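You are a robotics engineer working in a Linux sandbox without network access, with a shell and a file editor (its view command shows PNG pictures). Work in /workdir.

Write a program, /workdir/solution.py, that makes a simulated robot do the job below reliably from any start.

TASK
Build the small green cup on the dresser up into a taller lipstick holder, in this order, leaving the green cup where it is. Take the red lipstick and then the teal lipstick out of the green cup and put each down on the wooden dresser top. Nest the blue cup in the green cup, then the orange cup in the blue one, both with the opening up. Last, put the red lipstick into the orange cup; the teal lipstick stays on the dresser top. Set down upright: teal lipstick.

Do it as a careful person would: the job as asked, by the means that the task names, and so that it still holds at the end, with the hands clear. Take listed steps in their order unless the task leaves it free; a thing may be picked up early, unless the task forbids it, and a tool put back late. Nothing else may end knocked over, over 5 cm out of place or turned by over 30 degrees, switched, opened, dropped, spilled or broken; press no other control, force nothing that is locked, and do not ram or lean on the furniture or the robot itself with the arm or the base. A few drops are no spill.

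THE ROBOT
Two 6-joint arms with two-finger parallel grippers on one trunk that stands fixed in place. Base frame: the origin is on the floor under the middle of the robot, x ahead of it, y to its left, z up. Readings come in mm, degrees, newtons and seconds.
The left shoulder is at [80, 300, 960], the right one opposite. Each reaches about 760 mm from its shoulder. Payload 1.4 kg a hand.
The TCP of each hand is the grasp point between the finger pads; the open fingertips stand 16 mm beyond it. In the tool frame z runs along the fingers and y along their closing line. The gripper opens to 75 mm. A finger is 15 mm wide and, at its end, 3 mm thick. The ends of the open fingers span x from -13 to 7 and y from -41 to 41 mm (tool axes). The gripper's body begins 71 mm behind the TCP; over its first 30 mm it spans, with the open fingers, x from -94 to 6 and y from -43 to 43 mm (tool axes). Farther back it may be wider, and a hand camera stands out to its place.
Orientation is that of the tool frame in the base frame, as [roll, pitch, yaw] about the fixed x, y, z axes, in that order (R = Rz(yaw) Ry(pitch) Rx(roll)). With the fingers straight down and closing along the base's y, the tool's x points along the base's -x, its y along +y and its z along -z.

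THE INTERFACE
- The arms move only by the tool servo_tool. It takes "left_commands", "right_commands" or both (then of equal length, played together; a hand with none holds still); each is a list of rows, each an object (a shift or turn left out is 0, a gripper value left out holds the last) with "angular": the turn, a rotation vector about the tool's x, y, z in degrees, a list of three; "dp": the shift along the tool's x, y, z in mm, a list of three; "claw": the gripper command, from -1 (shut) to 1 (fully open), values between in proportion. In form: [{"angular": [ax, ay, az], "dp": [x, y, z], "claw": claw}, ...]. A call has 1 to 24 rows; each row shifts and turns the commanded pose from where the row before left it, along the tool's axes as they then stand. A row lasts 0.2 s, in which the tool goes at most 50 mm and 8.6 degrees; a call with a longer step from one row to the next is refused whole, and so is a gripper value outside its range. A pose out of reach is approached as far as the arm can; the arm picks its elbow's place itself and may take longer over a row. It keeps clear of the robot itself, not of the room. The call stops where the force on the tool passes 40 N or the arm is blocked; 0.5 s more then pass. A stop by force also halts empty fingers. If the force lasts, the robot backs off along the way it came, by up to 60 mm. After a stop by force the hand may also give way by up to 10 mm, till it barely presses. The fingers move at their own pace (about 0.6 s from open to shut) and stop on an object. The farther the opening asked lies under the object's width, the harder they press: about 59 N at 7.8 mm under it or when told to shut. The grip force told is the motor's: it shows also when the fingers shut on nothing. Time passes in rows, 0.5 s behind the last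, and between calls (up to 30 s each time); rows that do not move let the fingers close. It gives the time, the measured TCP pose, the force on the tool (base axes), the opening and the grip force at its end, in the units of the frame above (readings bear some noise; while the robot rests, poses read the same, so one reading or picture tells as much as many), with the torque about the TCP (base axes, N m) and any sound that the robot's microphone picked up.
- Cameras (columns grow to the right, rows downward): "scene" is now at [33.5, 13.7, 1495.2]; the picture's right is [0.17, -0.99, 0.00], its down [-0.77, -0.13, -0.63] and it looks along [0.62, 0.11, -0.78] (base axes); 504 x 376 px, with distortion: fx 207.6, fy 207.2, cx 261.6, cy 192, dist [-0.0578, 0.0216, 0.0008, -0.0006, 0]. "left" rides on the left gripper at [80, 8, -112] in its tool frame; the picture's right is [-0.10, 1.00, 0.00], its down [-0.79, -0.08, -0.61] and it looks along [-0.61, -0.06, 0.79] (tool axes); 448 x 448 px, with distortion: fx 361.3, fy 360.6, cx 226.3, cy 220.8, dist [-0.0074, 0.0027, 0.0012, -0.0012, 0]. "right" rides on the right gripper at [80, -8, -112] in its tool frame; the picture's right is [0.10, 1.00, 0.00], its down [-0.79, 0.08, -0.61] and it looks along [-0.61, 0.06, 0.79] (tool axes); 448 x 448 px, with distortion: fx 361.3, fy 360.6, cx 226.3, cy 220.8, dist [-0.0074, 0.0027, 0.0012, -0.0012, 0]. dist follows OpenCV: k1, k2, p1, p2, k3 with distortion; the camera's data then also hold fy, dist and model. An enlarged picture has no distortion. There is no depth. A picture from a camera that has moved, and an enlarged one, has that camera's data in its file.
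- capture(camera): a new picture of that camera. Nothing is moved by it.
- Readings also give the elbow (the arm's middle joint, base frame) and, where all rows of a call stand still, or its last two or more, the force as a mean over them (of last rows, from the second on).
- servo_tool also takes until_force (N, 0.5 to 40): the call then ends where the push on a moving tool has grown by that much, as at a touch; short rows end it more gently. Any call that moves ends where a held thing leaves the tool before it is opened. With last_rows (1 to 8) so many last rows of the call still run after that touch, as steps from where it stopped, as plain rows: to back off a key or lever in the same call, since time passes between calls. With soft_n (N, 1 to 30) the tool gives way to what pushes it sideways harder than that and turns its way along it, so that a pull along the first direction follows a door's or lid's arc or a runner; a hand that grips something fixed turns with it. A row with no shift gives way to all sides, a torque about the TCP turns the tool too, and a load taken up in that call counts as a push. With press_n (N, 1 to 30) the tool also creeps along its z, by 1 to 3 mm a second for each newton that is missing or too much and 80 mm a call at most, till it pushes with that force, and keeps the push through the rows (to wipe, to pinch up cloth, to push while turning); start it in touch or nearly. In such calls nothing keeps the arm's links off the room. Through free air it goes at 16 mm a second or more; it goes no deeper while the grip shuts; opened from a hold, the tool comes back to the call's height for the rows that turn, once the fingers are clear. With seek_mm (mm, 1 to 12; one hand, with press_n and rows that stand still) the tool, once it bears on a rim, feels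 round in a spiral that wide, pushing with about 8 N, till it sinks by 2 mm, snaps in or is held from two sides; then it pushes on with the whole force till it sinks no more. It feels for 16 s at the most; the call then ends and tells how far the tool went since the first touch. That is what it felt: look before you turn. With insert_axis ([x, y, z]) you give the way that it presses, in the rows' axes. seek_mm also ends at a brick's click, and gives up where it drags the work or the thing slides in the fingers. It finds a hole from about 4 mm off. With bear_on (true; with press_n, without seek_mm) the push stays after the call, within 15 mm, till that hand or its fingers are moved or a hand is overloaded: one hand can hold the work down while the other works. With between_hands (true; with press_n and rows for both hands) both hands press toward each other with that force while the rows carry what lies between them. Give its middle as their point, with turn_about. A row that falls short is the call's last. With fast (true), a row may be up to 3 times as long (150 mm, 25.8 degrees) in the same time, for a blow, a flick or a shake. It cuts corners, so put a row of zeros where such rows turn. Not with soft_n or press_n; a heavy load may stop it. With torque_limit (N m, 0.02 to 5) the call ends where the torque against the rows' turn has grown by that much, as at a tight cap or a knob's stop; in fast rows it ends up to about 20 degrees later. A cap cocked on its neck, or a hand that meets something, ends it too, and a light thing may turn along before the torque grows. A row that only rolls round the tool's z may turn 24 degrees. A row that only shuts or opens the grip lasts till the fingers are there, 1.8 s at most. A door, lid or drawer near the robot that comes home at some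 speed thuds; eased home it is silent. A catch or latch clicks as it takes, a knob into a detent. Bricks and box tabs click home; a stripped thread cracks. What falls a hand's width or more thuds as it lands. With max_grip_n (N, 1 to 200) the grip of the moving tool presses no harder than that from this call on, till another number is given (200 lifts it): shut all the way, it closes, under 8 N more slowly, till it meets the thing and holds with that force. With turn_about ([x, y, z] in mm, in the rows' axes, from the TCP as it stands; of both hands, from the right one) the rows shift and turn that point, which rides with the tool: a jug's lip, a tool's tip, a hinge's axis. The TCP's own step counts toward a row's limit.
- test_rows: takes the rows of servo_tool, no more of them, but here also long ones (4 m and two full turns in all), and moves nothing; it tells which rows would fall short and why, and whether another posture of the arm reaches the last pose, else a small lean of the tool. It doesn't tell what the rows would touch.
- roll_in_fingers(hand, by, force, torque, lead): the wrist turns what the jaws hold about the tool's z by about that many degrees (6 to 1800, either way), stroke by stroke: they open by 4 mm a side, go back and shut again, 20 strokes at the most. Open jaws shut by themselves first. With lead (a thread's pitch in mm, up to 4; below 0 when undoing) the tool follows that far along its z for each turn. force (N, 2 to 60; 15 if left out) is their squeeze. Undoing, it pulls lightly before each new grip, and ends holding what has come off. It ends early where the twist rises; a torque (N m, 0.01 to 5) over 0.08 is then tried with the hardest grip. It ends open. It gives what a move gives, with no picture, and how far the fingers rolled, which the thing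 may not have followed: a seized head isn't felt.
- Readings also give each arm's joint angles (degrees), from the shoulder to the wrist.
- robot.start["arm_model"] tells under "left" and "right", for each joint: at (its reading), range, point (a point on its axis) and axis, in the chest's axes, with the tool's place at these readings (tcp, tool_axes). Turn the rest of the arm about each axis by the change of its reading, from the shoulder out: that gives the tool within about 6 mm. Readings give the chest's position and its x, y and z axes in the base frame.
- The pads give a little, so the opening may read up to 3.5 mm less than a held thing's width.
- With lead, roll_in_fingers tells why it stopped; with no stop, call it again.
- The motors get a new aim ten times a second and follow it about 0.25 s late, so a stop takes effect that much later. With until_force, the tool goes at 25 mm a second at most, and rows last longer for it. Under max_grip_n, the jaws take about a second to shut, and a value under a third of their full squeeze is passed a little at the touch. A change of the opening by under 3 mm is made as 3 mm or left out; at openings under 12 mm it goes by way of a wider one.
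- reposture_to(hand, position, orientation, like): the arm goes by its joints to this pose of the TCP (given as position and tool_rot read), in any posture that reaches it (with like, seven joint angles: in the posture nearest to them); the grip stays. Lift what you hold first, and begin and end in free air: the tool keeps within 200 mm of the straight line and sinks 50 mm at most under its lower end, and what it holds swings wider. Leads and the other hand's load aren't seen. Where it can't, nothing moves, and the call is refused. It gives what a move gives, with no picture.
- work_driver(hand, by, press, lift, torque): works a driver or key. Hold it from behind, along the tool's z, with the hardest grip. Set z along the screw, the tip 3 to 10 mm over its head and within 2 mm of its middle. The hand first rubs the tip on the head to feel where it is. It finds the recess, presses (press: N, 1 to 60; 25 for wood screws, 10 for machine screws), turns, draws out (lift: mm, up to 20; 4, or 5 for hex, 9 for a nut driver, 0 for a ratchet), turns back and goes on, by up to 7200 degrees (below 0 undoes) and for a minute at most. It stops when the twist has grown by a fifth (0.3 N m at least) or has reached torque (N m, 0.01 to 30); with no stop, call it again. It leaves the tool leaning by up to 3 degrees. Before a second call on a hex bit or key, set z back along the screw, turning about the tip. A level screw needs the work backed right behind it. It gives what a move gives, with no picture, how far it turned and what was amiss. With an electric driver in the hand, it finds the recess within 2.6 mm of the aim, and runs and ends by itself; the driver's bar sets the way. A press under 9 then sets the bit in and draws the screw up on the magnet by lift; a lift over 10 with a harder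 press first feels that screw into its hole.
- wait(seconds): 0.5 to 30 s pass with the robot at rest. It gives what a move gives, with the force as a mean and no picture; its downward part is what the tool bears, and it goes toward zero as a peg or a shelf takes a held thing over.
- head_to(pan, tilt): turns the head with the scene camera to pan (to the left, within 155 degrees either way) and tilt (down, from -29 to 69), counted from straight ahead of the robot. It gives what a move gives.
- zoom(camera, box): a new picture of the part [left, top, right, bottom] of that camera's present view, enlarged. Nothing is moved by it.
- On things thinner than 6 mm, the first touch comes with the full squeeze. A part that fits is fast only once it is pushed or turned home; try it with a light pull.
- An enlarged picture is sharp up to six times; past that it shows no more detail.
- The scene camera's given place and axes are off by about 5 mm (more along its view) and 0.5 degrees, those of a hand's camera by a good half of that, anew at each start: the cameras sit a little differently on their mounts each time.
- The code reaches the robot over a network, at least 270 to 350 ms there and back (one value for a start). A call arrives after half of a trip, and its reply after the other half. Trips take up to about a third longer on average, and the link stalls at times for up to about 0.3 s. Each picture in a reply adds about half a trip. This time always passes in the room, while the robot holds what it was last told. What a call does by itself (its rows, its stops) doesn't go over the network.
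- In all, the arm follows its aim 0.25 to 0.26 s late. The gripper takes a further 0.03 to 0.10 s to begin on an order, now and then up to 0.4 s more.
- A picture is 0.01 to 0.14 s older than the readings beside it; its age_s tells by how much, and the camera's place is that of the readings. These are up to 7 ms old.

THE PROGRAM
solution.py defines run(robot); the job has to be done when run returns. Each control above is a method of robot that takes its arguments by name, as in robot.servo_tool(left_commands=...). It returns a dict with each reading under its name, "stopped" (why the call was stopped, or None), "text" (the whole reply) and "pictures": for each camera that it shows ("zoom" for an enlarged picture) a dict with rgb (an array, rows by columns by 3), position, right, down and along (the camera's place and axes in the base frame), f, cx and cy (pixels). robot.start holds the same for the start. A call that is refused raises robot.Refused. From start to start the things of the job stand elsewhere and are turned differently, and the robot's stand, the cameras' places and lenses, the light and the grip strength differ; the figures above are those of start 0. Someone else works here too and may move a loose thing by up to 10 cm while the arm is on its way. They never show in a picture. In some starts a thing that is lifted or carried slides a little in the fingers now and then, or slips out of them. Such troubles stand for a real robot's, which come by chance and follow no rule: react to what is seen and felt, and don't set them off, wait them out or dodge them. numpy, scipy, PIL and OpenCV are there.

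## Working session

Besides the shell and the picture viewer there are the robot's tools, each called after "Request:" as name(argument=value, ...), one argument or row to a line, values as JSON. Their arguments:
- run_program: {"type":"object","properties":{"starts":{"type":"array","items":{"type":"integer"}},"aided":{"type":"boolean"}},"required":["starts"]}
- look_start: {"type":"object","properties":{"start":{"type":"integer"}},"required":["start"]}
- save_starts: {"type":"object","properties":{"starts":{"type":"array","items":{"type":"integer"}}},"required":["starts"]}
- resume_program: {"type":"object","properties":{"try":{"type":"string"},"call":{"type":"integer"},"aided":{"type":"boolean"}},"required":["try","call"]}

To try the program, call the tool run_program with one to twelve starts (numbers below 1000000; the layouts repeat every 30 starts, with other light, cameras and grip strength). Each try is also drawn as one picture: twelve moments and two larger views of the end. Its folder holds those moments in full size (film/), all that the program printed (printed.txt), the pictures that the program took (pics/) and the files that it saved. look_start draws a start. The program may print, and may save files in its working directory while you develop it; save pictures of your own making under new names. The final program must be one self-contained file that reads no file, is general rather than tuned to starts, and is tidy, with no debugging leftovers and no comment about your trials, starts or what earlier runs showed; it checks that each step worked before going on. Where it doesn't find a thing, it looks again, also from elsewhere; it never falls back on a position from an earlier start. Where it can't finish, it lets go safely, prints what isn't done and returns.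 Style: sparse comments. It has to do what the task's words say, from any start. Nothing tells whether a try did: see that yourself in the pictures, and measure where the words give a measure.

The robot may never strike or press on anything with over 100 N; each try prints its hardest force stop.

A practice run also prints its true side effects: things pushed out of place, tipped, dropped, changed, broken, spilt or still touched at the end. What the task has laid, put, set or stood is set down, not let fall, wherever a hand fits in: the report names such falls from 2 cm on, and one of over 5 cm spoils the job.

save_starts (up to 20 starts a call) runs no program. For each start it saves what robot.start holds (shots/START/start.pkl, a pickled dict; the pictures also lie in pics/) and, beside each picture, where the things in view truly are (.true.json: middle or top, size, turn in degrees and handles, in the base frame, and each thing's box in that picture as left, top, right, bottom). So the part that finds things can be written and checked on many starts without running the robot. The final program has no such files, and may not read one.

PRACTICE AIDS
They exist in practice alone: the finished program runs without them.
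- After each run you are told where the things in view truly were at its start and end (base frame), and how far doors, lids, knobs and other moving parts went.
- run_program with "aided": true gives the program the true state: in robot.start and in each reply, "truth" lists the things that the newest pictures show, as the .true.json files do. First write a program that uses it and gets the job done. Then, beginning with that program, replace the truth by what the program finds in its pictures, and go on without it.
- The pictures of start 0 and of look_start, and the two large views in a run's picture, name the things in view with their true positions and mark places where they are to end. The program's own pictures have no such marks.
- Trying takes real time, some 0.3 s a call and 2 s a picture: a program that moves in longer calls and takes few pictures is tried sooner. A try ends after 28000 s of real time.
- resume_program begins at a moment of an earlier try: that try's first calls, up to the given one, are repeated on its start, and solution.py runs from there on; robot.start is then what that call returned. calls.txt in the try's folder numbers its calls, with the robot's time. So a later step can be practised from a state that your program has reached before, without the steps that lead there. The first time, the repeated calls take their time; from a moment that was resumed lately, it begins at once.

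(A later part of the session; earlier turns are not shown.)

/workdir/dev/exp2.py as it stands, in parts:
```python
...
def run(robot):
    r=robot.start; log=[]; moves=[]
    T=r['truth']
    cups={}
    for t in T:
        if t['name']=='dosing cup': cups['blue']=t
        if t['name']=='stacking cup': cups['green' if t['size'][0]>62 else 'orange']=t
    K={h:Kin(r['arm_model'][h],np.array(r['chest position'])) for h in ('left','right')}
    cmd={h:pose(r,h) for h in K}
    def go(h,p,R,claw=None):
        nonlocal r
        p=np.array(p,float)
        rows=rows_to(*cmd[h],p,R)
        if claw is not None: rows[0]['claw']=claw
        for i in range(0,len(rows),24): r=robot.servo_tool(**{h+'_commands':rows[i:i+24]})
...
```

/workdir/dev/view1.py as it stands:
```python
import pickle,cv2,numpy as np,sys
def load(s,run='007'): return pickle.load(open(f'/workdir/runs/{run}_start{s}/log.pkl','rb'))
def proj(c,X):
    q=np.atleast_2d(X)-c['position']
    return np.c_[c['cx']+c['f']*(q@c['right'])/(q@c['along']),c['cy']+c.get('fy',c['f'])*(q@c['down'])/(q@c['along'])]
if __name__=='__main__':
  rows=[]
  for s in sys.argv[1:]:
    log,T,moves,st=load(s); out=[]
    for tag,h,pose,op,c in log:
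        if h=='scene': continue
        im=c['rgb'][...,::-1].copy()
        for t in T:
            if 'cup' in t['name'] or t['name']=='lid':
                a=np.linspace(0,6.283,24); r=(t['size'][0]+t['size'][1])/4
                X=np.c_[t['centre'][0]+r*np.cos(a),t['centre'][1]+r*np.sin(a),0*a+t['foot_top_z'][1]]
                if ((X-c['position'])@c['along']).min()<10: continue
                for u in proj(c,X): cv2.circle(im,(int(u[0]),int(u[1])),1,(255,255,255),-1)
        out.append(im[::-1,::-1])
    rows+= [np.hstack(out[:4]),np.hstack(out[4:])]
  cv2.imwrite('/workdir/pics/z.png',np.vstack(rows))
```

View /workdir/pics/z.png

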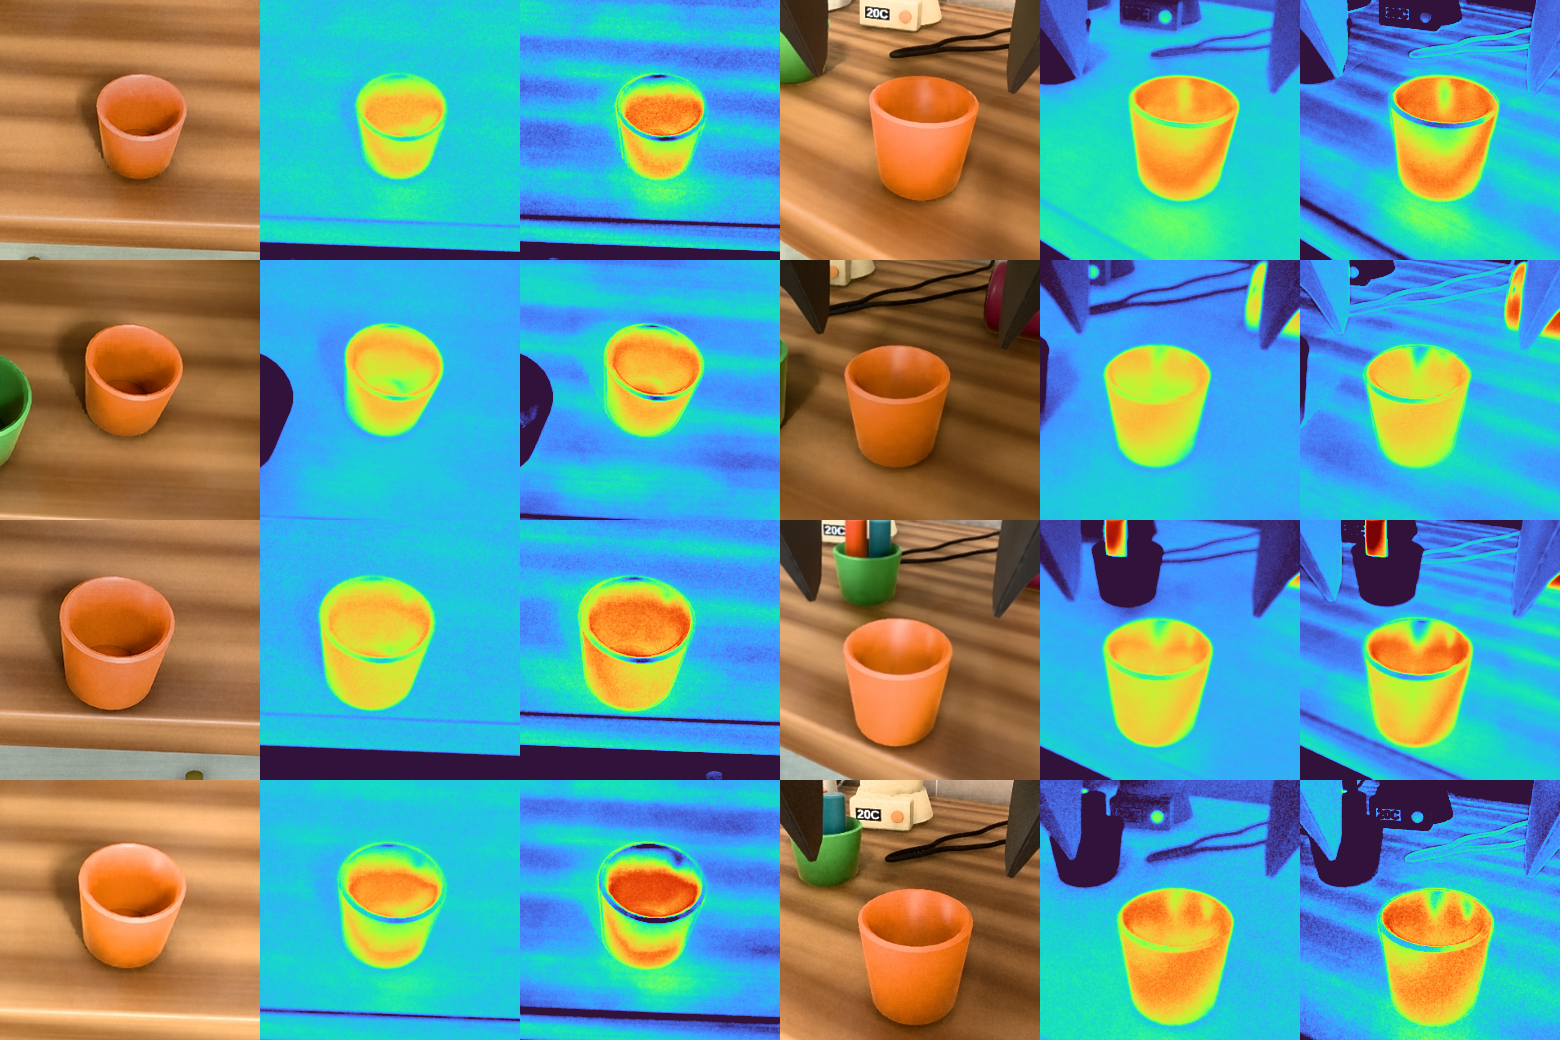

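```bash
cd /workdir/dev; python3 - <<'E'
import pickle,cv2,numpy as np,json
from view1 import load,proj
import glob
# Lab scatter per picture of strongly coloured pixels near the things
W=900
sc=np.full((W,W,3),255,np.uint8)
def put(ab,col):
    for a,b in ab: cv2.circle(sc,(int(W/2+a*6),int(W/2+90-b*6)),1,col,-1)
rng=np.random.default_rng(0)
woods=[]
for s in range(30):
    d=pickle.load(open(f'/workdir/shots/{s}/start.pkl','rb'))
    t=json.load(open(f'/workdir/shots/{s}/pics/000_scene.true.json'))['things']
    lab=cv2.cvtColor(d['pictures']['scene']['rgb'].astype(np.float32)/255,cv2.COLOR_RGB2Lab)
    b=np.array([x['box'] for x in t if 'cup' in x['name']])
    cr=lab[b[:,1].min():b[:,3].max(),b[:,0].min():b[:,2].max()].reshape(-1,3)
    woods.append(np.median(cr,0))
    for x in t:
        if 'cup' in x['name']:
            l,tp,r,bt=x['box']; cr=lab[tp+3:bt-3,l+3:r-3].reshape(-1,3)
            put(cr[:,1:],(200,200,200))
print(np.round(woods,0).T)
for s in (0,5,14,23):
    log,T,moves,st=load(s)
    for tag,h,pose,op,c in log[1:]:
        im=c['rgb']; lab=cv2.cvtColor(im.astype(np.float32)/255,cv2.COLOR_RGB2Lab)
        g=cv2.GaussianBlur(lab,(0,0),2); ok=np.abs(g-lab)[...,1:].max(-1)<2
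        idx=np.argwhere(ok); idx=idx[rng.choice(len(idx),6000)]
        for y,x in idx: put([lab[y,x,1:]],tuple(int(v) for v in im[y,x,::-1]))
for v in range(-60,81,20):
    cv2.line(sc,(int(W/2+v*6),0),(int(W/2+v*6),W),(0,0,0),1 if v else 2); cv2.line(sc,(0,int(W/2+90-v*6)),(W,int(W/2+90-v*6)),(0,0,0),1 if v else 2)
cv2.imwrite('/workdir/pics/z.png',sc)
E
```

```text
[[44. 45. 39. 47. 47. 36. 42. 42. 35. 45. 36. 36. 41. 40. 42. 40. 33. 46.
  48. 42. 43. 35. 37. 51. 35. 43. 40. 40. 35. 41.]
 [14. 15. 12. 12. 14. 11. 14. 15. 14. 13. 15. 15. 14. 10. 13.  9.  9. 10.
  15. 14. 13. 15. 10. 13. 12. 13. 12. 11. 11. 12.]
 [34. 37. 30. 30. 35. 32. 31. 31. 33. 33. 34. 34. 30. 26. 29. 26. 25. 28.
  39. 34. 29. 34. 29. 36. 33. 32. 34. 30. 27. 30.]]
```

View /workdir/pics/z.png

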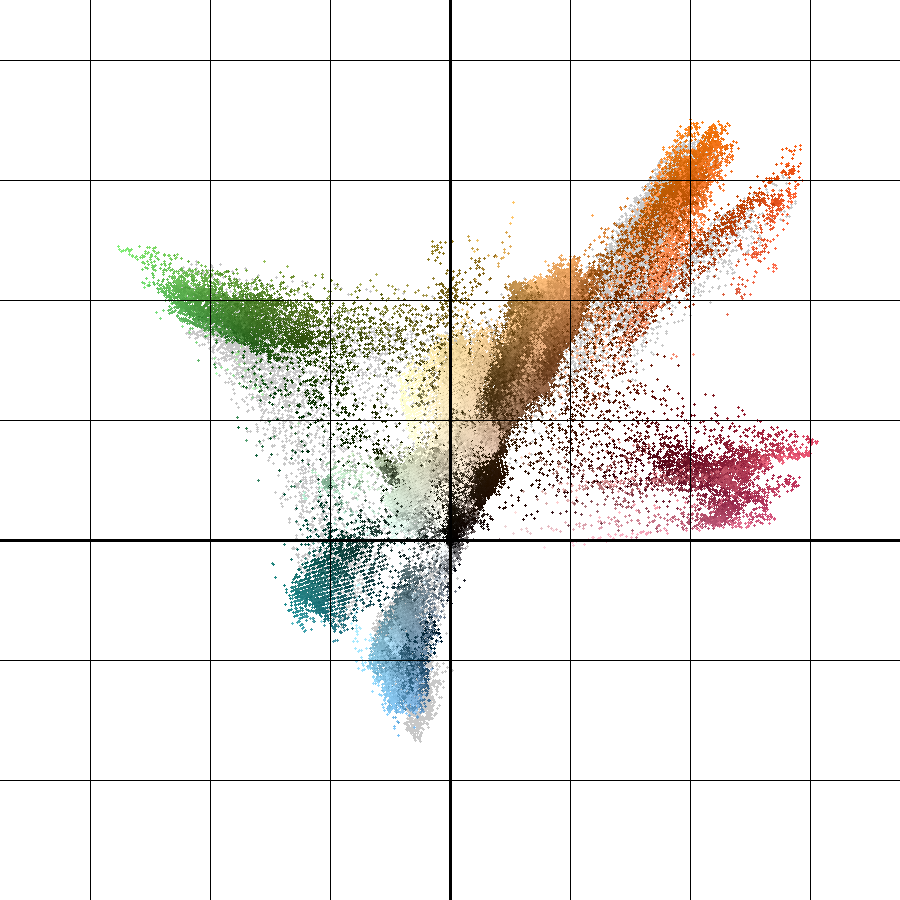

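```bash
cd /workdir/dev; cat > p0_base.py <<'E'
"""Builds the green cup up into a lipstick holder.

The head camera keeps a model of the five things. Each grasp and set-down is planned on that model
and then steered by the hand camera, since the hand is not quite where the motors say it is.
"""
import copy

import cv2
import numpy as np
from scipy.spatial.transform import Rotation

TABLE = 840.0
UP = np.array([0.0, 0.0, 1.0])


def unit(v):
    v = np.asarray(v, float)
    return v / np.maximum(np.linalg.norm(v, axis=-1, keepdims=True), 1e-9)


def norm(v):
    return float(np.linalg.norm(v))


def turn(vector):
    return Rotation.from_rotvec(vector).as_matrix()


def turn_vector(matrix):
    return Rotation.from_matrix(matrix).as_rotvec()


def turn_onto(a, b):
    axis = np.cross(a, b)
    if norm(axis) < 1e-6:
        axis = across(a)[0] * 1e-9
    return turn(unit(axis) * np.arctan2(norm(axis), a @ b))


def across(axis):
    first = unit(np.cross(axis, UP if abs(axis[2]) < 0.9 else [1.0, 0.0, 0.0]))
    return first, np.cross(axis, first)


def angle(a, b):
    return float(np.degrees(np.arctan2(norm(np.cross(a, b)), a @ b)))


def skew(v):
    return np.array([[0, -v[2], v[1]], [v[2], 0, -v[0]], [-v[1], v[0], 0]])


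def heading(degrees):
    return np.array([np.cos(np.radians(degrees)), np.sin(np.radians(degrees)), 0.0])


def tool_axes(azimuth, tilt):
    """Fingers `tilt` degrees up from straight down, toward `azimuth`, closing level."""
    z = heading(azimuth) * np.sin(np.radians(tilt)) - UP * np.cos(np.radians(tilt))
    y = heading(azimuth + 90)
    return np.column_stack([np.cross(y, z), y, z])


class Pose:
    def __init__(self, p, axes):
        self.p, self.axes = np.array(p, float), np.array(axes, float)

    def __matmul__(self, other):
        return Pose(self.p + self.axes @ other.p, self.axes @ other.axes)

    def inverse(self):
        return Pose(-self.axes.T @ self.p, self.axes.T)

    def apply(self, points):
        return np.asarray(points, float) @ self.axes.T + self.p

    def shifted(self, by):
        return Pose(self.p + by, self.axes)

    def toward(self, other, part):
        spin = turn_vector(self.axes.T @ other.axes)
        return Pose(self.p + part * (other.p - self.p), self.axes @ turn(part * spin))

    def gap(self, other):
        return norm(other.p - self.p), np.degrees(norm(turn_vector(self.axes.T @ other.axes)))


E
cat > p1_things.py <<'E'
# The things are bodies of revolution; a profile lists (radius, height) from the foot's middle round.
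def cup_profile(foot, rim, height, wall):
    return [(0, 0), (foot - 1.5, 0), (foot, 1.5), (rim, height - 0.5), (rim - 0.5, height),
            (rim - wall, height), (foot - wall, wall), (0, wall)]


LIPSTICK = [(0, 0), (9.5, 0), (9.5, 31), (10.4, 31), (10.4, 77), (8.9, 78.5), (0, 78.5)]
PROFILES = {"green": cup_profile(25, 31.5, 51, 2.2), "blue": cup_profile(23, 28.5, 60, 2.2),
            "orange": cup_profile(21, 27.5, 51, 2.2), "red": LIPSTICK, "teal": LIPSTICK}
CUPS, LIPSTICKS = ("green", "blue", "orange"), ("red", "teal")


class Thing:
    def __init__(self, name, middle, axis=UP):
        self.name, self.middle, self.axis = name, np.array(middle, float), unit(axis)
        self.profile = np.array(PROFILES[name], float)
        self.radius, self.height = self.profile.max(axis=0)
        self.profile[:, 1] -= self.height / 2
        self.doubt = np.diag([3.0, 3, 1, 0.01, 0.01, 0.01]) ** 2

    @property
    def top(self):
        return self.middle + self.axis * self.height / 2

    @property
    def foot(self):
        return self.middle - self.axis * self.height / 2

    @property
    def lean(self):
        return angle(self.axis, UP)

    def moved(self, pose):
        other = copy.copy(self)
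        other.middle, other.axis = pose.apply(self.middle), pose.axes @ self.axis
        return other

    def with_doubt(self, shift, degrees):
        other = copy.copy(self)
        other.doubt = np.diag(np.r_[np.ones(3) * shift, np.radians(np.ones(3) * degrees)]) ** 2
        return other

    def ring(self, phases):
        a, b = across(self.axis)
        return np.outer(np.cos(phases), a) + np.outer(np.sin(phases), b)

    def corners(self, count=16):
        ring = self.ring(np.arange(count) * 2 * np.pi / count)
        return np.vstack([self.middle + r * ring + h * self.axis for r, h in self.profile if r > 0])

    def hit(self, origin, rays):
        """The multiple of each ray at which it first meets the surface."""
        start = origin - self.middle
        h0, dh = start @ self.axis, rays @ self.axis
        p0, dp = start - h0 * self.axis, rays - np.outer(dh, self.axis)
        pp, pd, dd = p0 @ p0, dp @ p0, (dp * dp).sum(axis=1)
        first = np.full(len(rays), np.inf)
        with np.errstate(all="ignore"):
            for (r1, h1), (r2, h2) in zip(self.profile, self.profile[1:]):
                if h1 == h2:
                    t = (h1 - h0) / dh
                    r = np.sqrt(pp + 2 * t * pd + t * t * dd)
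                    found = [(t, (r - r1) * (r - r2) <= 0)]
                else:
                    slope = (r2 - r1) / (h2 - h1)
                    r0, dr = r1 + slope * (h0 - h1), slope * dh
                    a, b = dd - dr * dr, pd - r0 * dr
                    root = np.sqrt(b * b - a * (pp - r0 * r0))
                    found = [(t, (h0 + t * dh - h1) * (h0 + t * dh - h2) <= 0)
                             for t in ((-b - root) / a, (root - b) / a)]
                for t, inside in found:
                    first = np.where(inside & (t > 0) & (t < first), t, first)
        return first

    def outline(self, eye):
        """Points where the surface turns away from the eye, with their tangents and outward normals."""
        local = eye - self.middle
        eye_h = local @ self.axis
        eye_r = local - eye_h * self.axis
        steps = np.diff(self.profile, axis=0)
        normals = unit(np.column_stack([steps[:, 1], -steps[:, 0]]))
        ring = self.ring(np.arange(0, 2 * np.pi, 2.0 / self.radius))
        parts = []
        for i, (r, h) in enumerate(self.profile[:-1]):
            if i:
                points = self.middle + r * ring + h * self.axis
                before, after = (n[0] * ring + n[1] * self.axis for n in normals[i - 1:i + 1])
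                keep = ((eye - points) * before).sum(axis=1) * ((eye - points) * after).sum(axis=1) < 0
                parts.append((points[keep], np.cross(self.axis, ring[keep]), (before + after)[keep]))
            dr, dh = steps[i]
            cosine = (r + dr / dh * (eye_h - h)) / max(norm(eye_r), 1e-6) if dh > 3 else 1
            if abs(cosine) < 1:
                along = np.linspace(0, 1, int(dh / 2) + 2)[1:-1, None]
                for side in (-1, 1):
                    out = cosine * unit(eye_r) + side * np.sqrt(1 - cosine ** 2) * np.cross(self.axis, unit(eye_r))
                    points = self.middle + (r + along * dr) * out + (h + along * dh) * self.axis
                    parts.append((points, np.tile(dr * out + dh * self.axis, (len(points), 1)),
                                  np.tile(out, (len(points), 1))))
        return [np.vstack(part) for part in zip(*parts)]


E
cat > p2_vision.py <<'E'
def colour_masks(lab, rgb):
    light, a, b = np.moveaxis(cv2.GaussianBlur(lab, (0, 0), 0.8), 2, 0)
    hue, chroma = np.degrees(np.arctan2(b, a)) % 360, np.hypot(a, b)
    wood = (hue > 52) & (hue < 85) & (chroma > 20) & (a < 26)
    wood_a = np.median(a[wood]) if wood.any() else 14.0
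    warm = (a > wood_a + 10) & (hue > 27) & (hue < 72)
    smooth = cv2.GaussianBlur(rgb.astype(np.float32), (0, 0), 0.8) + 6
    red = warm & (np.log(smooth[..., 0] / smooth[..., 1]) > 0.85 + 0.06 * np.maximum(hue - 44, -3))
    return {"green": (hue > 112) & (hue < 168) & (chroma > 8 + 0.25 * light),
            "teal": (hue >= 168) & (hue < 228) & (chroma > 3 + 0.15 * light) & (light < 75),
            "blue": (hue >= 228) & (hue < 295) & (chroma > 6),
            "red": red, "orange": warm & ~red, "warm": warm,
            "wood": (hue > 45) & (hue < 88) & (chroma > 10 + 0.2 * light) & ~warm}


class View:
    def __init__(self, picture):
        self.f = np.array([picture["f"], picture.get("fy", picture["f"])], float)
        self.centre = np.array([picture["cx"], picture["cy"]], float)
        rgb = np.ascontiguousarray(picture["rgb"], np.uint8)
        if "dist" in picture:
            lens = np.array([[self.f[0], 0, self.centre[0]], [0, self.f[1], self.centre[1]], [0, 0, 1]])
            rgb = cv2.undistort(rgb, lens, np.array(picture["dist"], float))
        axes = np.column_stack([picture["right"], picture["down"], picture["along"]])
        self.pose = Pose(picture["position"], Rotation.from_matrix(axes).as_matrix())
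        self.rgb, self.size = rgb, np.array(rgb.shape[1::-1])
        self.lab = cv2.cvtColor(rgb.astype(np.float32) / 255, cv2.COLOR_RGB2Lab)
        self.masks = colour_masks(self.lab, rgb)
        self.hidden = np.zeros(rgb.shape[:2], np.uint8)

    def pixels(self, points):
        local = self.pose.inverse().apply(points)
        return self.centre + self.f * local[..., :2] / np.maximum(local[..., 2:], 1.0)

    def rays(self, pixels):
        flat = (np.asarray(pixels, float) - self.centre) / self.f
        return np.concatenate([flat, np.ones_like(flat[..., :1])], axis=-1) @ self.pose.axes.T

    def at_height(self, pixels, z):
        rays = self.rays(pixels)
        return self.pose.p + rays * (z - self.pose.p[2]) / rays[..., 2:]

    def hide(self, points):
        hull = cv2.convexHull(np.clip(self.pixels(points), -5000, 5000).astype(np.int32))
        cv2.fillConvexPoly(self.hidden, hull, 1)

    def mask_of(self, name):
        return self.masks["warm" if name in ("red", "orange") else name]

    def sample(self, image, pixels, border=0):
        grid = pixels.astype(np.float32)
        return cv2.remap(image.astype(np.float32), grid[..., 0], grid[..., 1], cv2.INTER_LINEAR,
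                         borderValue=border)

    def first_seen(self, pixels, things):
        """The index of the thing that each pixel shows, -1 for none."""
        rays = self.rays(pixels)
        depth = np.array([thing.hit(self.pose.p, rays) for thing in things])
        return np.where(np.isfinite(depth.min(axis=0)), depth.argmin(axis=0), -1)

    def edges(self, thing, things, reach):
        """Looks for the thing's outline within `reach` pixels of where its model puts it.

        Gives the visible outline points, their normals in the picture, the edge found along each
        normal and its weight (0 where there is none).
        """
        points, tangents, outward = thing.outline(self.pose.p)
        rays = points - self.pose.p
        here = self.pixels(points)
        along = unit(self.pixels(points + 0.1 * unit(tangents)) - here)
        normal = along[:, ::-1] * [1, -1]
        normal *= np.sign(((self.pixels(points + 0.1 * outward) - here) * normal).sum(axis=1))[:, None]
        keep = (np.min([other.hit(self.pose.p, rays) for other in things], axis=0) > 0.99)
        keep &= ((here > 3) & (here < self.size - 4)).all(axis=1) & (rays @ self.pose.axes[:, 2] > 20)
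        if keep.any():
            keep &= self.sample(self.hidden, here[:, None])[:, 0] == 0
        points, here, normal, along = points[keep], here[keep], normal[keep], along[keep]
        if not len(points):
            return points, normal, here, np.zeros(0)
        offsets = np.arange(-reach - 3, reach + 3.1, 0.5)
        lines = here[:, None] + offsets[:, None] * normal[:, None]
        colour = np.mean([self.sample(self.lab, lines + side * along[:, None]) for side in (-1, 0, 1)], axis=0)
        change = colour[:, 8:-4] - colour[:, 4:-8]
        strength = np.linalg.norm(change * [0.7, 1, 1], axis=2)
        own = self.sample(self.mask_of(thing.name), lines)
        inner, outer = own[:, :-12], own[:, 12:]
        beyond = self.first_seen(here + 2 * normal, things)
        names = np.array([other.name for other in things] + [""])[beyond]
        inside = names == thing.name
        alike = ~inside & np.isin(names, ("red", "orange")) & (thing.name in ("red", "orange"))
        score = strength * (0.15 + 0.85 * inner) * np.where(alike[:, None], 1, 1 - 0.85 * outer)
        score[inside] = np.maximum(-change[inside, :, 0], 0) * (thing.name in CUPS)
        score *= self.sample(self.hidden, lines, 1)[:, 6:-6] == 0
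        score *= np.exp(-0.5 * (offsets[6:-6] / reach) ** 2)
        best, rows = score.argmax(axis=1), np.arange(len(points))
        peak = np.where(inside[:, None], -change[..., 0], strength)
        for _ in range(3):
            best = np.clip(best, 1, score.shape[1] - 2)
            best += np.argmax([peak[rows, best + k] for k in (-1, 0, 1)], axis=0) - 1
        good = (best > 0) & (best < score.shape[1] - 1) & (score.max(axis=1) > 4)
        best = np.clip(best, 1, score.shape[1] - 2)
        low, middle, high = (peak[rows, best + k] for k in (-1, 0, 1))
        fraction = np.clip(0.5 * (low - high) / np.minimum(low - 2 * middle + high, -1e-6), -1, 1)
        found = here + (offsets[6:-6][best] + 0.5 * fraction)[:, None] * normal
        return points, normal, found, good * np.clip(score.max(axis=1) / 12, 0, 1) * np.where(inside, 0.5, 1)

    def fit(self, things, others=(), pivot=None, doubt=None, reaches=(10, 7, 5, 4, 3, 3, 3)):
        """Moves the things, and with a pivot the camera too, till the outlines lie on the picture's edges.

        Gives for each thing the share of its visible outline that was matched, and how many points that is.
        """
        starts = [(thing.middle.copy(), thing.axis.copy()) for thing in things]
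        size = 6 * len(things) + 6
        prior = np.zeros((size, size))
        for i, block in enumerate([thing.doubt for thing in things] + [np.eye(6) * 1e-12 if doubt is None else doubt]):
            prior[6 * i:6 * i + 6, 6 * i:6 * i + 6] = np.linalg.inv(block)
        pivot = self.pose.p.copy() if pivot is None else np.array(pivot, float)
        travelled = np.zeros(6)
        for reach in reaches:
            rows, misses, weights, owners = [], [], [], []
            for i, thing in enumerate(things):
                points, normal, found, weight = self.edges(thing, [*things, *others], reach)
                local = self.pose.inverse().apply(points)
                sideways = normal * self.f / local[:, 2:]
                pull = np.column_stack([sideways, -(sideways * local[:, :2]).sum(axis=1) / local[:, 2]]) @ self.pose.axes.T
                row = np.zeros((len(points), size))
                row[:, 6 * i:6 * i + 6] = np.hstack([pull, np.cross(points - thing.middle, pull)])
                row[:, -6:] = -np.hstack([pull, np.cross(points - pivot, pull)])
                rows.append(row)
                misses.append(((found - self.pixels(points)) * normal).sum(axis=1))
                weights.append(weight)
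                owners.append(np.full(len(points), i))
            rows, misses, weights, owners = (np.concatenate(v) for v in (rows, misses, weights, owners))
            drift = np.concatenate([np.r_[thing.middle - middle, np.cross(axis, thing.axis)]
                                    for thing, (middle, axis) in zip(things, starts)] + [travelled])
            step = np.zeros(size)
            for scale in np.geomspace(reach, max(0.6, reach / 6), 5):
                robust = weights / (1 + ((misses - rows @ step) / scale) ** 2) ** 2 / (2 * scale) ** 2
                information = prior + rows.T @ (robust[:, None] * rows)
                step = np.linalg.solve(information, rows.T @ (robust * misses) - prior @ drift)
            for i, thing in enumerate(things):
                thing.middle = thing.middle + step[6 * i:6 * i + 3]
                thing.axis = turn(step[6 * i + 3:6 * i + 6]) @ thing.axis
            spin = turn(step[-3:])
            self.pose = Pose(pivot + step[-6:-3] + spin @ (self.pose.p - pivot), spin @ self.pose.axes)
            pivot += step[-6:-3]
            travelled += step[-6:]
        self.covariance = np.linalg.inv(information)
        matched = (weights > 0) & (np.abs(misses - rows @ step) < 1.5)
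        return [(matched[owners == i].sum() / max((owners == i).sum(), 1), int(matched[owners == i].sum()))
                for i in range(len(things))]

    def grid(self, things, margin, step):
        pixels = self.pixels(np.vstack([thing.corners() for thing in things]))
        low = np.clip(pixels.min(axis=0) - margin, -80, self.size + 80)
        high = np.clip(pixels.max(axis=0) + margin, -80, self.size + 80)
        return np.stack(np.meshgrid(*(np.arange(a, b + step, step) for a, b in zip(low, high))), axis=-1)

    def best_shift(self, things, others=(), reach=75, step=3):
        """The shift in pixels that lays the things best over their colours."""
        grid = self.grid(things, 0, step)
        seen = self.first_seen(grid.reshape(-1, 2), [*things, *others]).reshape(grid.shape[:2])
        pad = int(reach // step)
        wide = np.stack(np.meshgrid(*(grid[0, 0, k] + step * np.arange(-pad, grid.shape[1 - k] + pad)
                                      for k in (0, 1))), axis=-1)
        known = 1 - self.sample(self.hidden, wide, 1)
        score = 0
        for i, thing in enumerate(things):
            votes = (1.6 * self.sample(self.mask_of(thing.name), wide) - 0.6) * known
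            score = score + cv2.matchTemplate(votes, (seen == i).astype(np.float32), cv2.TM_CCORR)
        span = np.arange(-pad, pad + 1) * step
        score = score - 2e-5 * max((seen >= 0).sum(), 1) * (span[:, None] ** 2 + span ** 2)
        row, column = np.unravel_index(np.argmax(score), score.shape)
        return np.array([span[column], span[row]], float)


E
cat > dbg.py <<'E'
import pickle,cv2,numpy as np,sys
import glob
def lib():
    g={}
    exec(compile(''.join(open(f).read() for f in sorted(glob.glob('/workdir/dev/p[0-9]_*.py'))),'lib','exec'),g); return g
globals().update(lib())
def load(s,run='007'): return pickle.load(open(f'/workdir/runs/{run}_start{s}/log.pkl','rb'))
def draw(v,things,scale=1,flip=False,crop=None,text=None):
    im=v.rgb[...,::-1].copy(); im[v.hidden>0]=im[v.hidden>0]//2+40
    im=cv2.resize(im,None,fx=scale,fy=scale,interpolation=cv2.INTER_CUBIC)
    for t in things:
        p,n,f,w=v.edges(t,things,3)
        for u,ff,ww in zip(v.pixels(p),f,w):
            ok=ww>0 and np.linalg.norm(u-ff)<1.5
            q=(u+.5)*scale-.5
            cv2.circle(im,(int(round(q[0])),int(round(q[1]))),1 if scale>1.2 else 0,(255,255,255) if ok else (255,0,255),-1)
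    if crop:
        c=v.pixels(np.mean([t.middle for t in things],0))*scale
        im=cv2.getRectSubPix(im,crop,(float(round(c[0])),float(round(c[1]))))
    if flip: im=np.ascontiguousarray(im[::-1,::-1])
    if text: cv2.putText(im,text,(3,14),0,0.45,(0,255,255),1)
    return im
def sheet(ims,n,fn='/workdir/pics/z.png'):
    h=max(i.shape[0] for i in ims); w=max(i.shape[1] for i in ims)
    ims=[np.pad(i,((0,h-i.shape[0]),(0,w-i.shape[1]),(0,0))) for i in ims]
    ims+= [np.zeros_like(ims[0])]*(-len(ims)%n)
    cv2.imwrite(fn,np.vstack([np.hstack(ims[i:i+n]) for i in range(0,len(ims),n)]))
def truth_things(T,red_first=None):
    out={}
    lids=[]
    for t in T:
        if t['name']=='dosing cup': out['blue']=Thing('blue',t['centre'])
        if t['name']=='stacking cup':
            n='green' if t['size'][0]>62 else 'orange'; out[n]=Thing(n,t['centre'])
            if n=='green': yaw=t['yaw']
    for n in out: out[n].middle[2]=TABLE+out[n].height/2
    g=out['green'].middle
    for n,sg in (('red',1),('teal',-1)):
        out[n]=Thing(n,g+sg*11.4*heading(yaw+90)); out[n].middle[2]=921-out[n].height/2
    return out
E
cat > t1.py <<'E'
from dbg import *
ims=[]
for s in (0,5,14,23):
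    log,T,moves,st=load(s)
    for k,i in (('blue',2),('green',3),('orange',4)):
        th=truth_things(T)
        v=View(log[i][4])
        L=[th[k]]+([th['red'],th['teal']] if k=='green' else [])
        sh=v.best_shift(L,reach=40,step=2)
        d=v.at_height(v.pixels(L[0].middle)+sh,L[0].middle[2])-L[0].middle
        for t in L: t.middle=t.middle+d; t.doubt=np.diag([5,5,.1,.001,.001,.001])**2
        q=v.fit(L)
        t0=truth_things(T)
        print(s,k,sh,[((t.middle-t0[t.name].middle).round(1),round(a,2),b) for t,(a,b) in zip(L,q)])
        ims.append(draw(v,L,2.5,crop=(400,420)))
sheet(ims,4)
E
python3 t1.py
```

```text
0 blue [14.  0.] [(array([ -0.1, -10.7,  -0. ]), np.float64(0.6), 134)]
0 green [12.  0.] [(array([ 0.2, -8.4, -0. ]), np.float64(0.59), 124), (array([-1.9, -7.6, -0. ]), np.float64(0.71), 50), (array([-1.4, -7.7, -0. ]), np.float64(0.86), 62)]
0 orange [ 8. -2.] [(array([ 1.5, -3.8, -0. ]), np.float64(0.57), 115)]
5 blue [ -2. -10.] [(array([6.2, 0.6, 0. ]), np.float64(0.47), 100)]
5 green [-2. -8.] [(array([ 4.5, -0.3,  0. ]), np.float64(0.5), 102), (array([4.7, 1.3, 0. ]), np.float64(0.68), 52), (array([4.2, 1.1, 0. ]), np.float64(0.97), 74)]
5 orange [ 0. -6.] [(array([ 4.5, -0.8,  0. ]), np.float64(0.51), 100)]
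14 blue [-20.  -4.] [(array([ 1.1, 12.9,  0. ]), np.float64(0.51), 114)]
14 green [-20.  -2.] [(array([ 0.7,  9.7, -0. ]), np.float64(0.49), 99), (array([ 0.9, 11.1,  0. ]), np.float64(0.92), 70), (array([ 1.2, 10.9, -0. ]), np.float64(0.59), 62)]
14 orange [-20.  -4.] [(array([ 1.7, 11.9, -0. ]), np.float64(0.47), 94)]
23 blue [-12.   2.] [(array([-1.8,  8.5,  0. ]), np.float64(0.41), 91)]
23 green [-8. -2.] [(array([ 1.2,  2.8, -0. ]), np.float64(0.53), 108), (array([1.7, 5.2, 0. ]), np.float64(0.73), 76), (array([ 1.9,  4. , -0. ]), np.float64(0.9), 70)]
23 orange [-4.  4.] [(array([0.3, 4.1, 0. ]), np.float64(0.42), 85)]
```

View /workdir/pics/z.png

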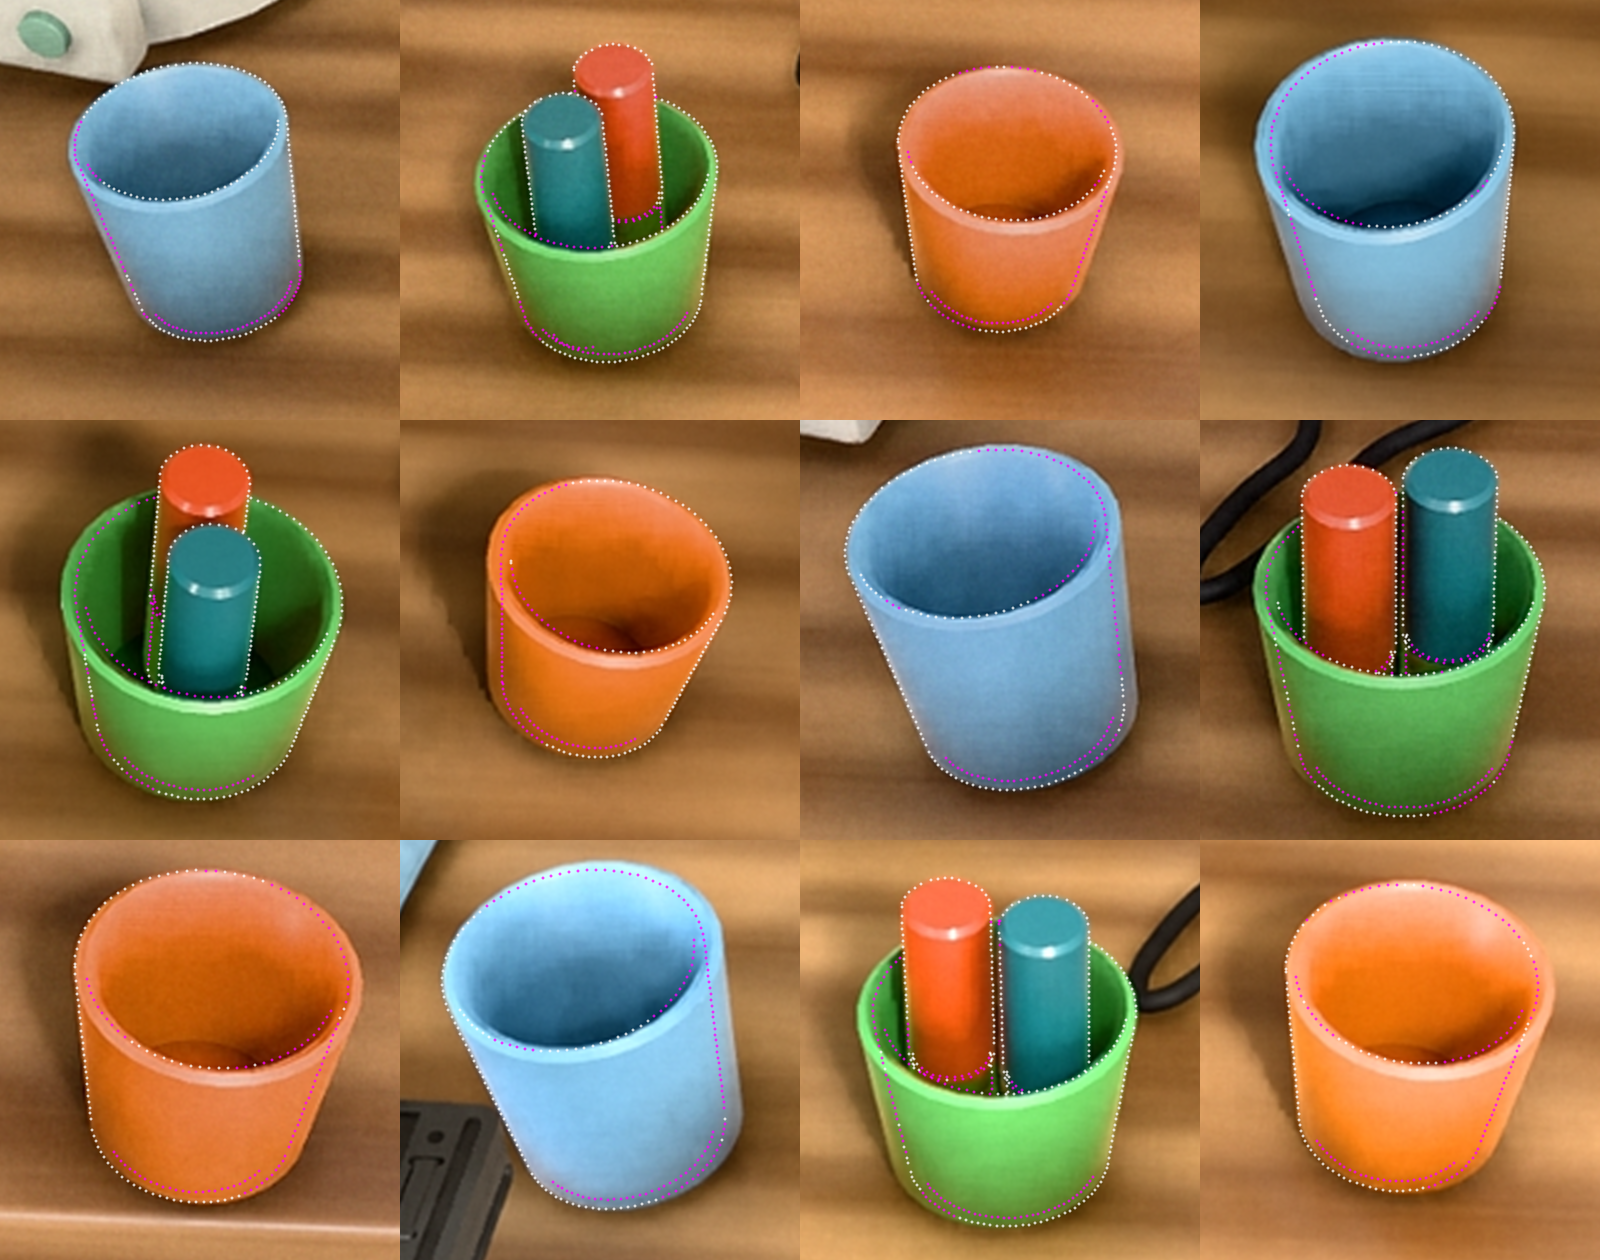

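```bash
cd /workdir/dev; python3 - <<'E'
s=open('p2_vision.py').read()
s=s.replace("""        keep = (np.min([other.hit(self.pose.p, rays) for other in things], axis=0) > 0.99)
""","""        keep = np.min([other.hit(self.pose.p, rays + 0.2 * unit(outward)) for other in things], axis=0) > 1
""")
open('p2_vision.py','w').write(s)
E
cat > t2.py <<'E'
from dbg import *
par={'green':[26,33,51,2.5],'blue':[25,30,60,2.5],'orange':[22,29,51,2.5]}
logs={s:load(s) for s in (0,5,14,23)}
for it in range(4):
  for k in par: PROFILES[k]=cup_profile(*par[k])
  A={k:np.zeros((4,4)) for k in par}; B={k:np.zeros(4) for k in par}; ims=[]
  for s in logs:
    log,T,moves,st=logs[s]
    for k,i in (('blue',2),('green',3),('orange',4)):
        th=truth_things(T)
        v=View(log[i][4])
        L=[th[k]]+([th['red'],th['teal']] if k=='green' else [])
        sh=v.best_shift(L,reach=40,step=2)
        d=v.at_height(v.pixels(L[0].middle)+sh,L[0].middle[2])-L[0].middle
        for t in L: t.middle=t.middle+d; t.doubt=np.diag([5,5,.1,.001,.001,.001])**2
        q=v.fit(L)
        t=L[0]
        P,n,f,w=v.edges(t,L,4)
        loc=P-t.middle; h=loc@t.axis+t.height/2; rad=loc-np.outer(loc@t.axis,t.axis); r=np.linalg.norm(rad,axis=1); e=unit(rad)
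        pull=np.stack([((v.pixels(P+0.01*d)-v.pixels(P))*n).sum(1)/0.01 for d in np.eye(3)],1)
        inner=(h>t.height-1)&(r<t.radius-1.5); fr=h/t.height
        pr=(pull*e).sum(1)
        J=np.c_[pr*(1-fr),pr*fr,pull[:,2]*fr,-pr*inner,pull[:,:2]]
        m=((f-v.pixels(P))*n).sum(1); W=w/(1+(m/1.5)**2)
        H=J.T@(W[:,None]*J); g=J.T@(W*m)
        S=H[:4,4:]@np.linalg.inv(H[4:,4:])
        A[k]+=H[:4,:4]-S@H[4:,:4]; B[k]+=g[:4]-S@g[4:]
        t0=truth_things(T)
        if it==3: print(s,k,sh,[((t.middle-t0[t.name].middle).round(1).tolist(),round(float(a),2),b) for t,(a,b) in zip(L,q)])
        ims.append(draw(v,L,2.5,crop=(400,420)))
  for k in par: par[k]=par[k]+np.linalg.solve(A[k],B[k])
  print({k:v.round(2).tolist() for k,v in par.items()})
sheet(ims,4)
E
python3 t2.py
```

```text
{'green': [26.64, 33.09, 49.05, 2.62], 'blue': [25.2, 30.14, 58.66, 3.01], 'orange': [23.04, 29.02, 48.07, 3.26]}
{'green': [26.8, 33.09, 48.78, 2.64], 'blue': [25.26, 30.16, 58.24, 3.25], 'orange': [23.11, 29.06, 47.59, 3.77]}
{'green': [26.86, 33.1, 48.71, 2.65], 'blue': [25.28, 30.17, 58.1, 3.4], 'orange': [23.1, 29.08, 47.44, 3.97]}
0 blue [12.  0.] [([1.3, -8.9, -0.0], 0.69, 134)]
0 green [10. -4.] [([2.6, -6.9, -0.0], 0.76, 140), ([-1.9, -7.6, -0.0], 0.78, 45), ([-1.4, -7.7, -0.0], 0.97, 61)]
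0 orange [ 8. -4.] [([4.7, -5.1, -0.0], 0.8, 141)]
5 blue [ -4. -10.] [([7.0, 2.8, 0.0], 0.84, 162)]
5 green [-2. -8.] [([6.0, 1.3, 0.0], 0.89, 162), ([4.7, 1.3, 0.0], 0.73, 49), ([4.2, 1.1, -0.0], 0.96, 68)]
5 orange [  0. -10.] [([6.5, 0.5, 0.0], 0.99, 174)]
14 blue [-20.  -6.] [([3.4, 12.1, -0.0], 0.91, 177)]
14 green [-20.  -6.] [([3.5, 11.2, -0.0], 0.87, 149), ([1.0, 11.1, -0.0], 0.97, 69), ([1.2, 10.9, -0.0], 0.69, 60)]
14 orange [-20.  -6.] [([3.8, 10.2, -0.0], 0.99, 174)]
23 blue [-14.  -2.] [([0.4, 7.4, 0.0], 0.94, 183)]
23 green [-8. -6.] [([3.2, 4.6, 0.0], 0.9, 157), ([1.8, 5.1, -0.0], 0.79, 70), ([1.9, 4.0, -0.0], 0.92, 67)]
23 orange [-4. -2.] [([2.0, 2.1, 0.0], 0.75, 132)]
{'green': [26.87, 33.1, 48.69, 2.66], 'blue': [25.27, 30.18, 58.05, 3.53], 'orange': [23.1, 29.09, 47.39, 4.02]}
```

View /workdir/pics/z.png

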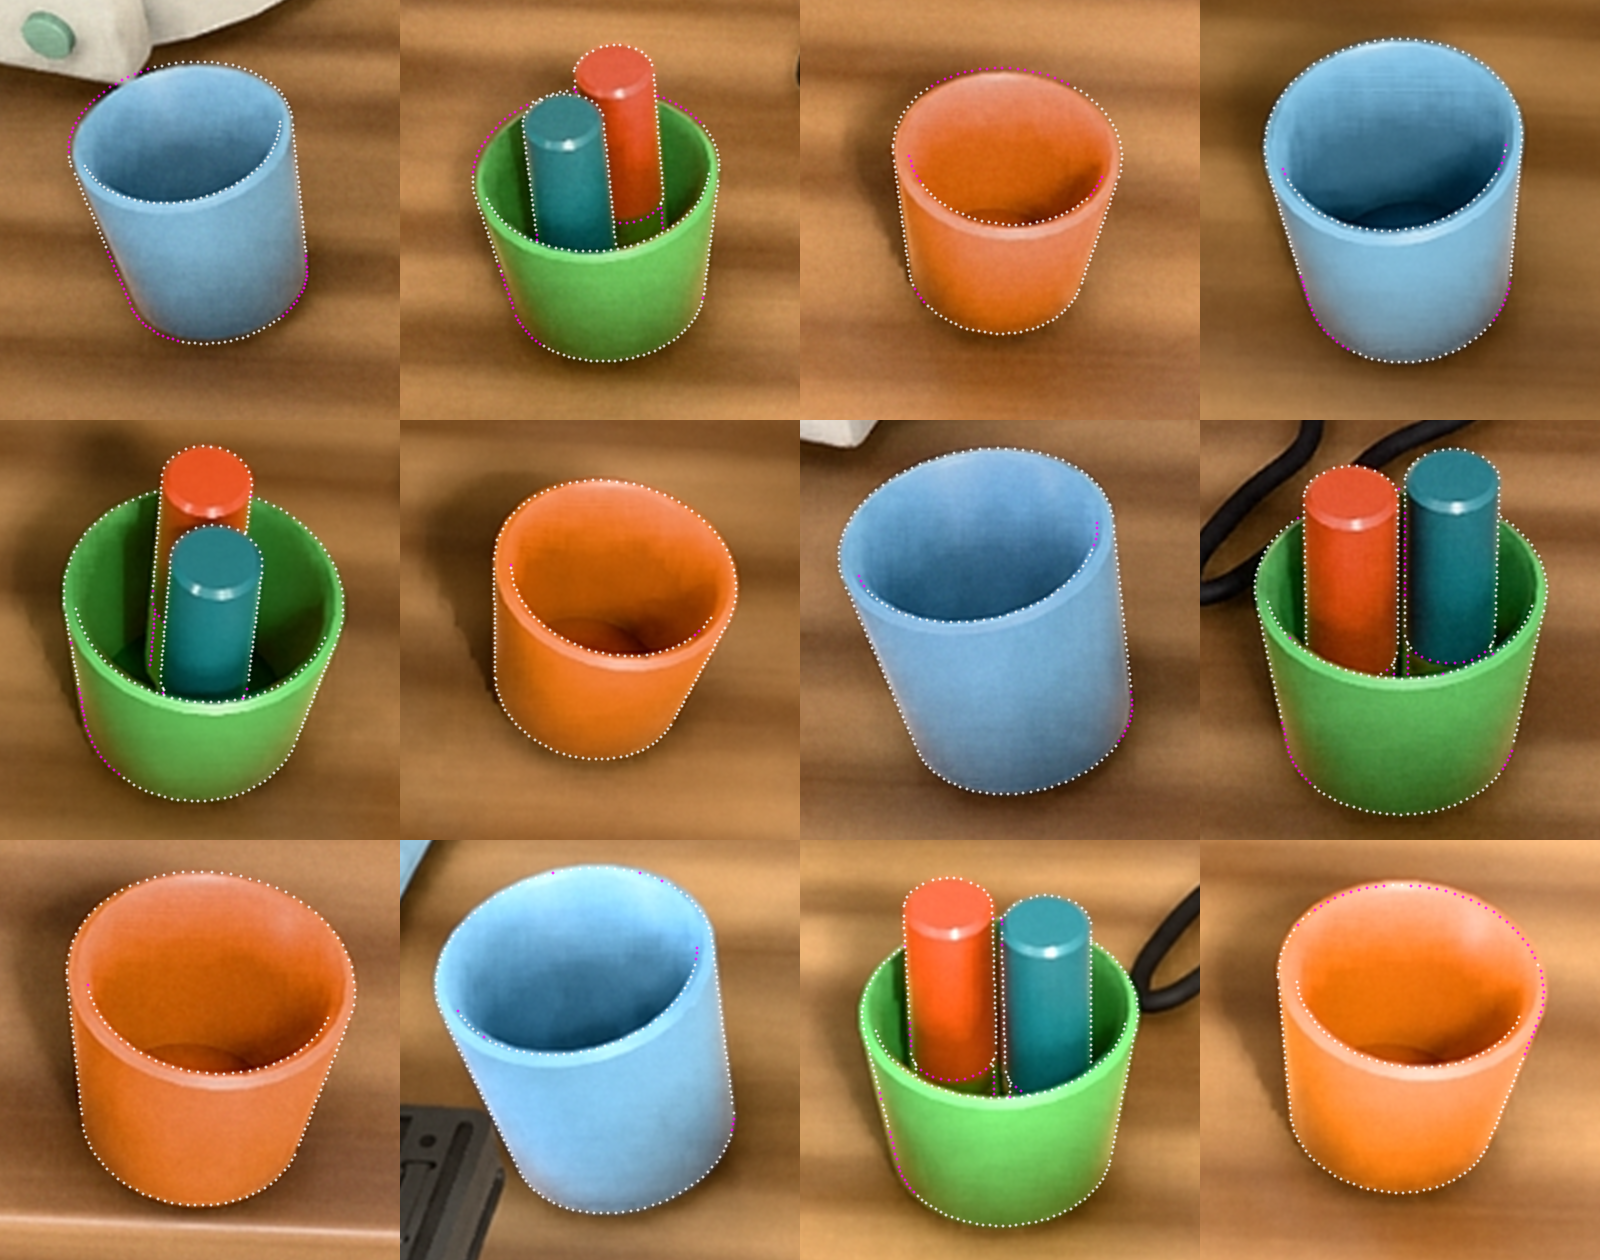

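```bash
cd /workdir/dev; cat > t3.py <<'E'
from dbg import *
def read_pose(r,h): return Pose(r[h+'_position'],Rotation.from_euler('xyz',r[h+'_tool_rot'],degrees=True).as_matrix())
ims=[]
for s,i in ((0,'left'),(0,'right'),(7,'left')):
    d=pickle.load(open(f'/workdir/shots/{s}/start.pkl','rb'))
    v=View(d['pictures'][i]); hand=read_pose(d,i)
    cam=hand.inverse()@v.pose; print(cam.p.round(2),cam.axes.round(4).T.tolist(),v.f,v.centre)
    v.pose=cam
    im=cv2.resize((255*(v.rgb/255.)**.6).astype(np.uint8)[...,::-1],None,fx=2,fy=2,interpolation=cv2.INTER_CUBIC)
    o=d[i+'_opening']/2
    for sg in (-1,1):
        P=np.array([(7,o,16),(-3,o,16),(-60,o,-45),(-94,o,-60),(7,o,-60),(7,o,16),(7,o+3,16),(7,o+20,-60),(7,o,-60)])*[1,sg,1]
        cv2.polylines(im,[(v.pixels(P)*2+.5).astype(np.int32)],False,(0,0,255),1)
    ims.append(im[200:])
sheet(ims,2)
E
python3 t3.py
```

```text
[  80.43    8.13 -110.62] [[-0.0982, 0.9952, 0.0008], [-0.788, -0.0773, -0.6109], [-0.6078, -0.0607, 0.7917]] [361.3 360.6] [226.3 220.8]
[  79.99   -9.02 -110.27] [[0.0972, 0.9953, 0.0011], [-0.7875, 0.0776, -0.6113], [-0.6085, 0.0585, 0.7914]] [361.3 360.6] [226.3 220.8]
[  80.34    7.42 -110.65] [[-0.0971, 0.9953, 0.0006], [-0.7869, -0.0764, -0.6124], [-0.6095, -0.0599, 0.7906]] [361.3 360.6] [226.3 220.8]
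```

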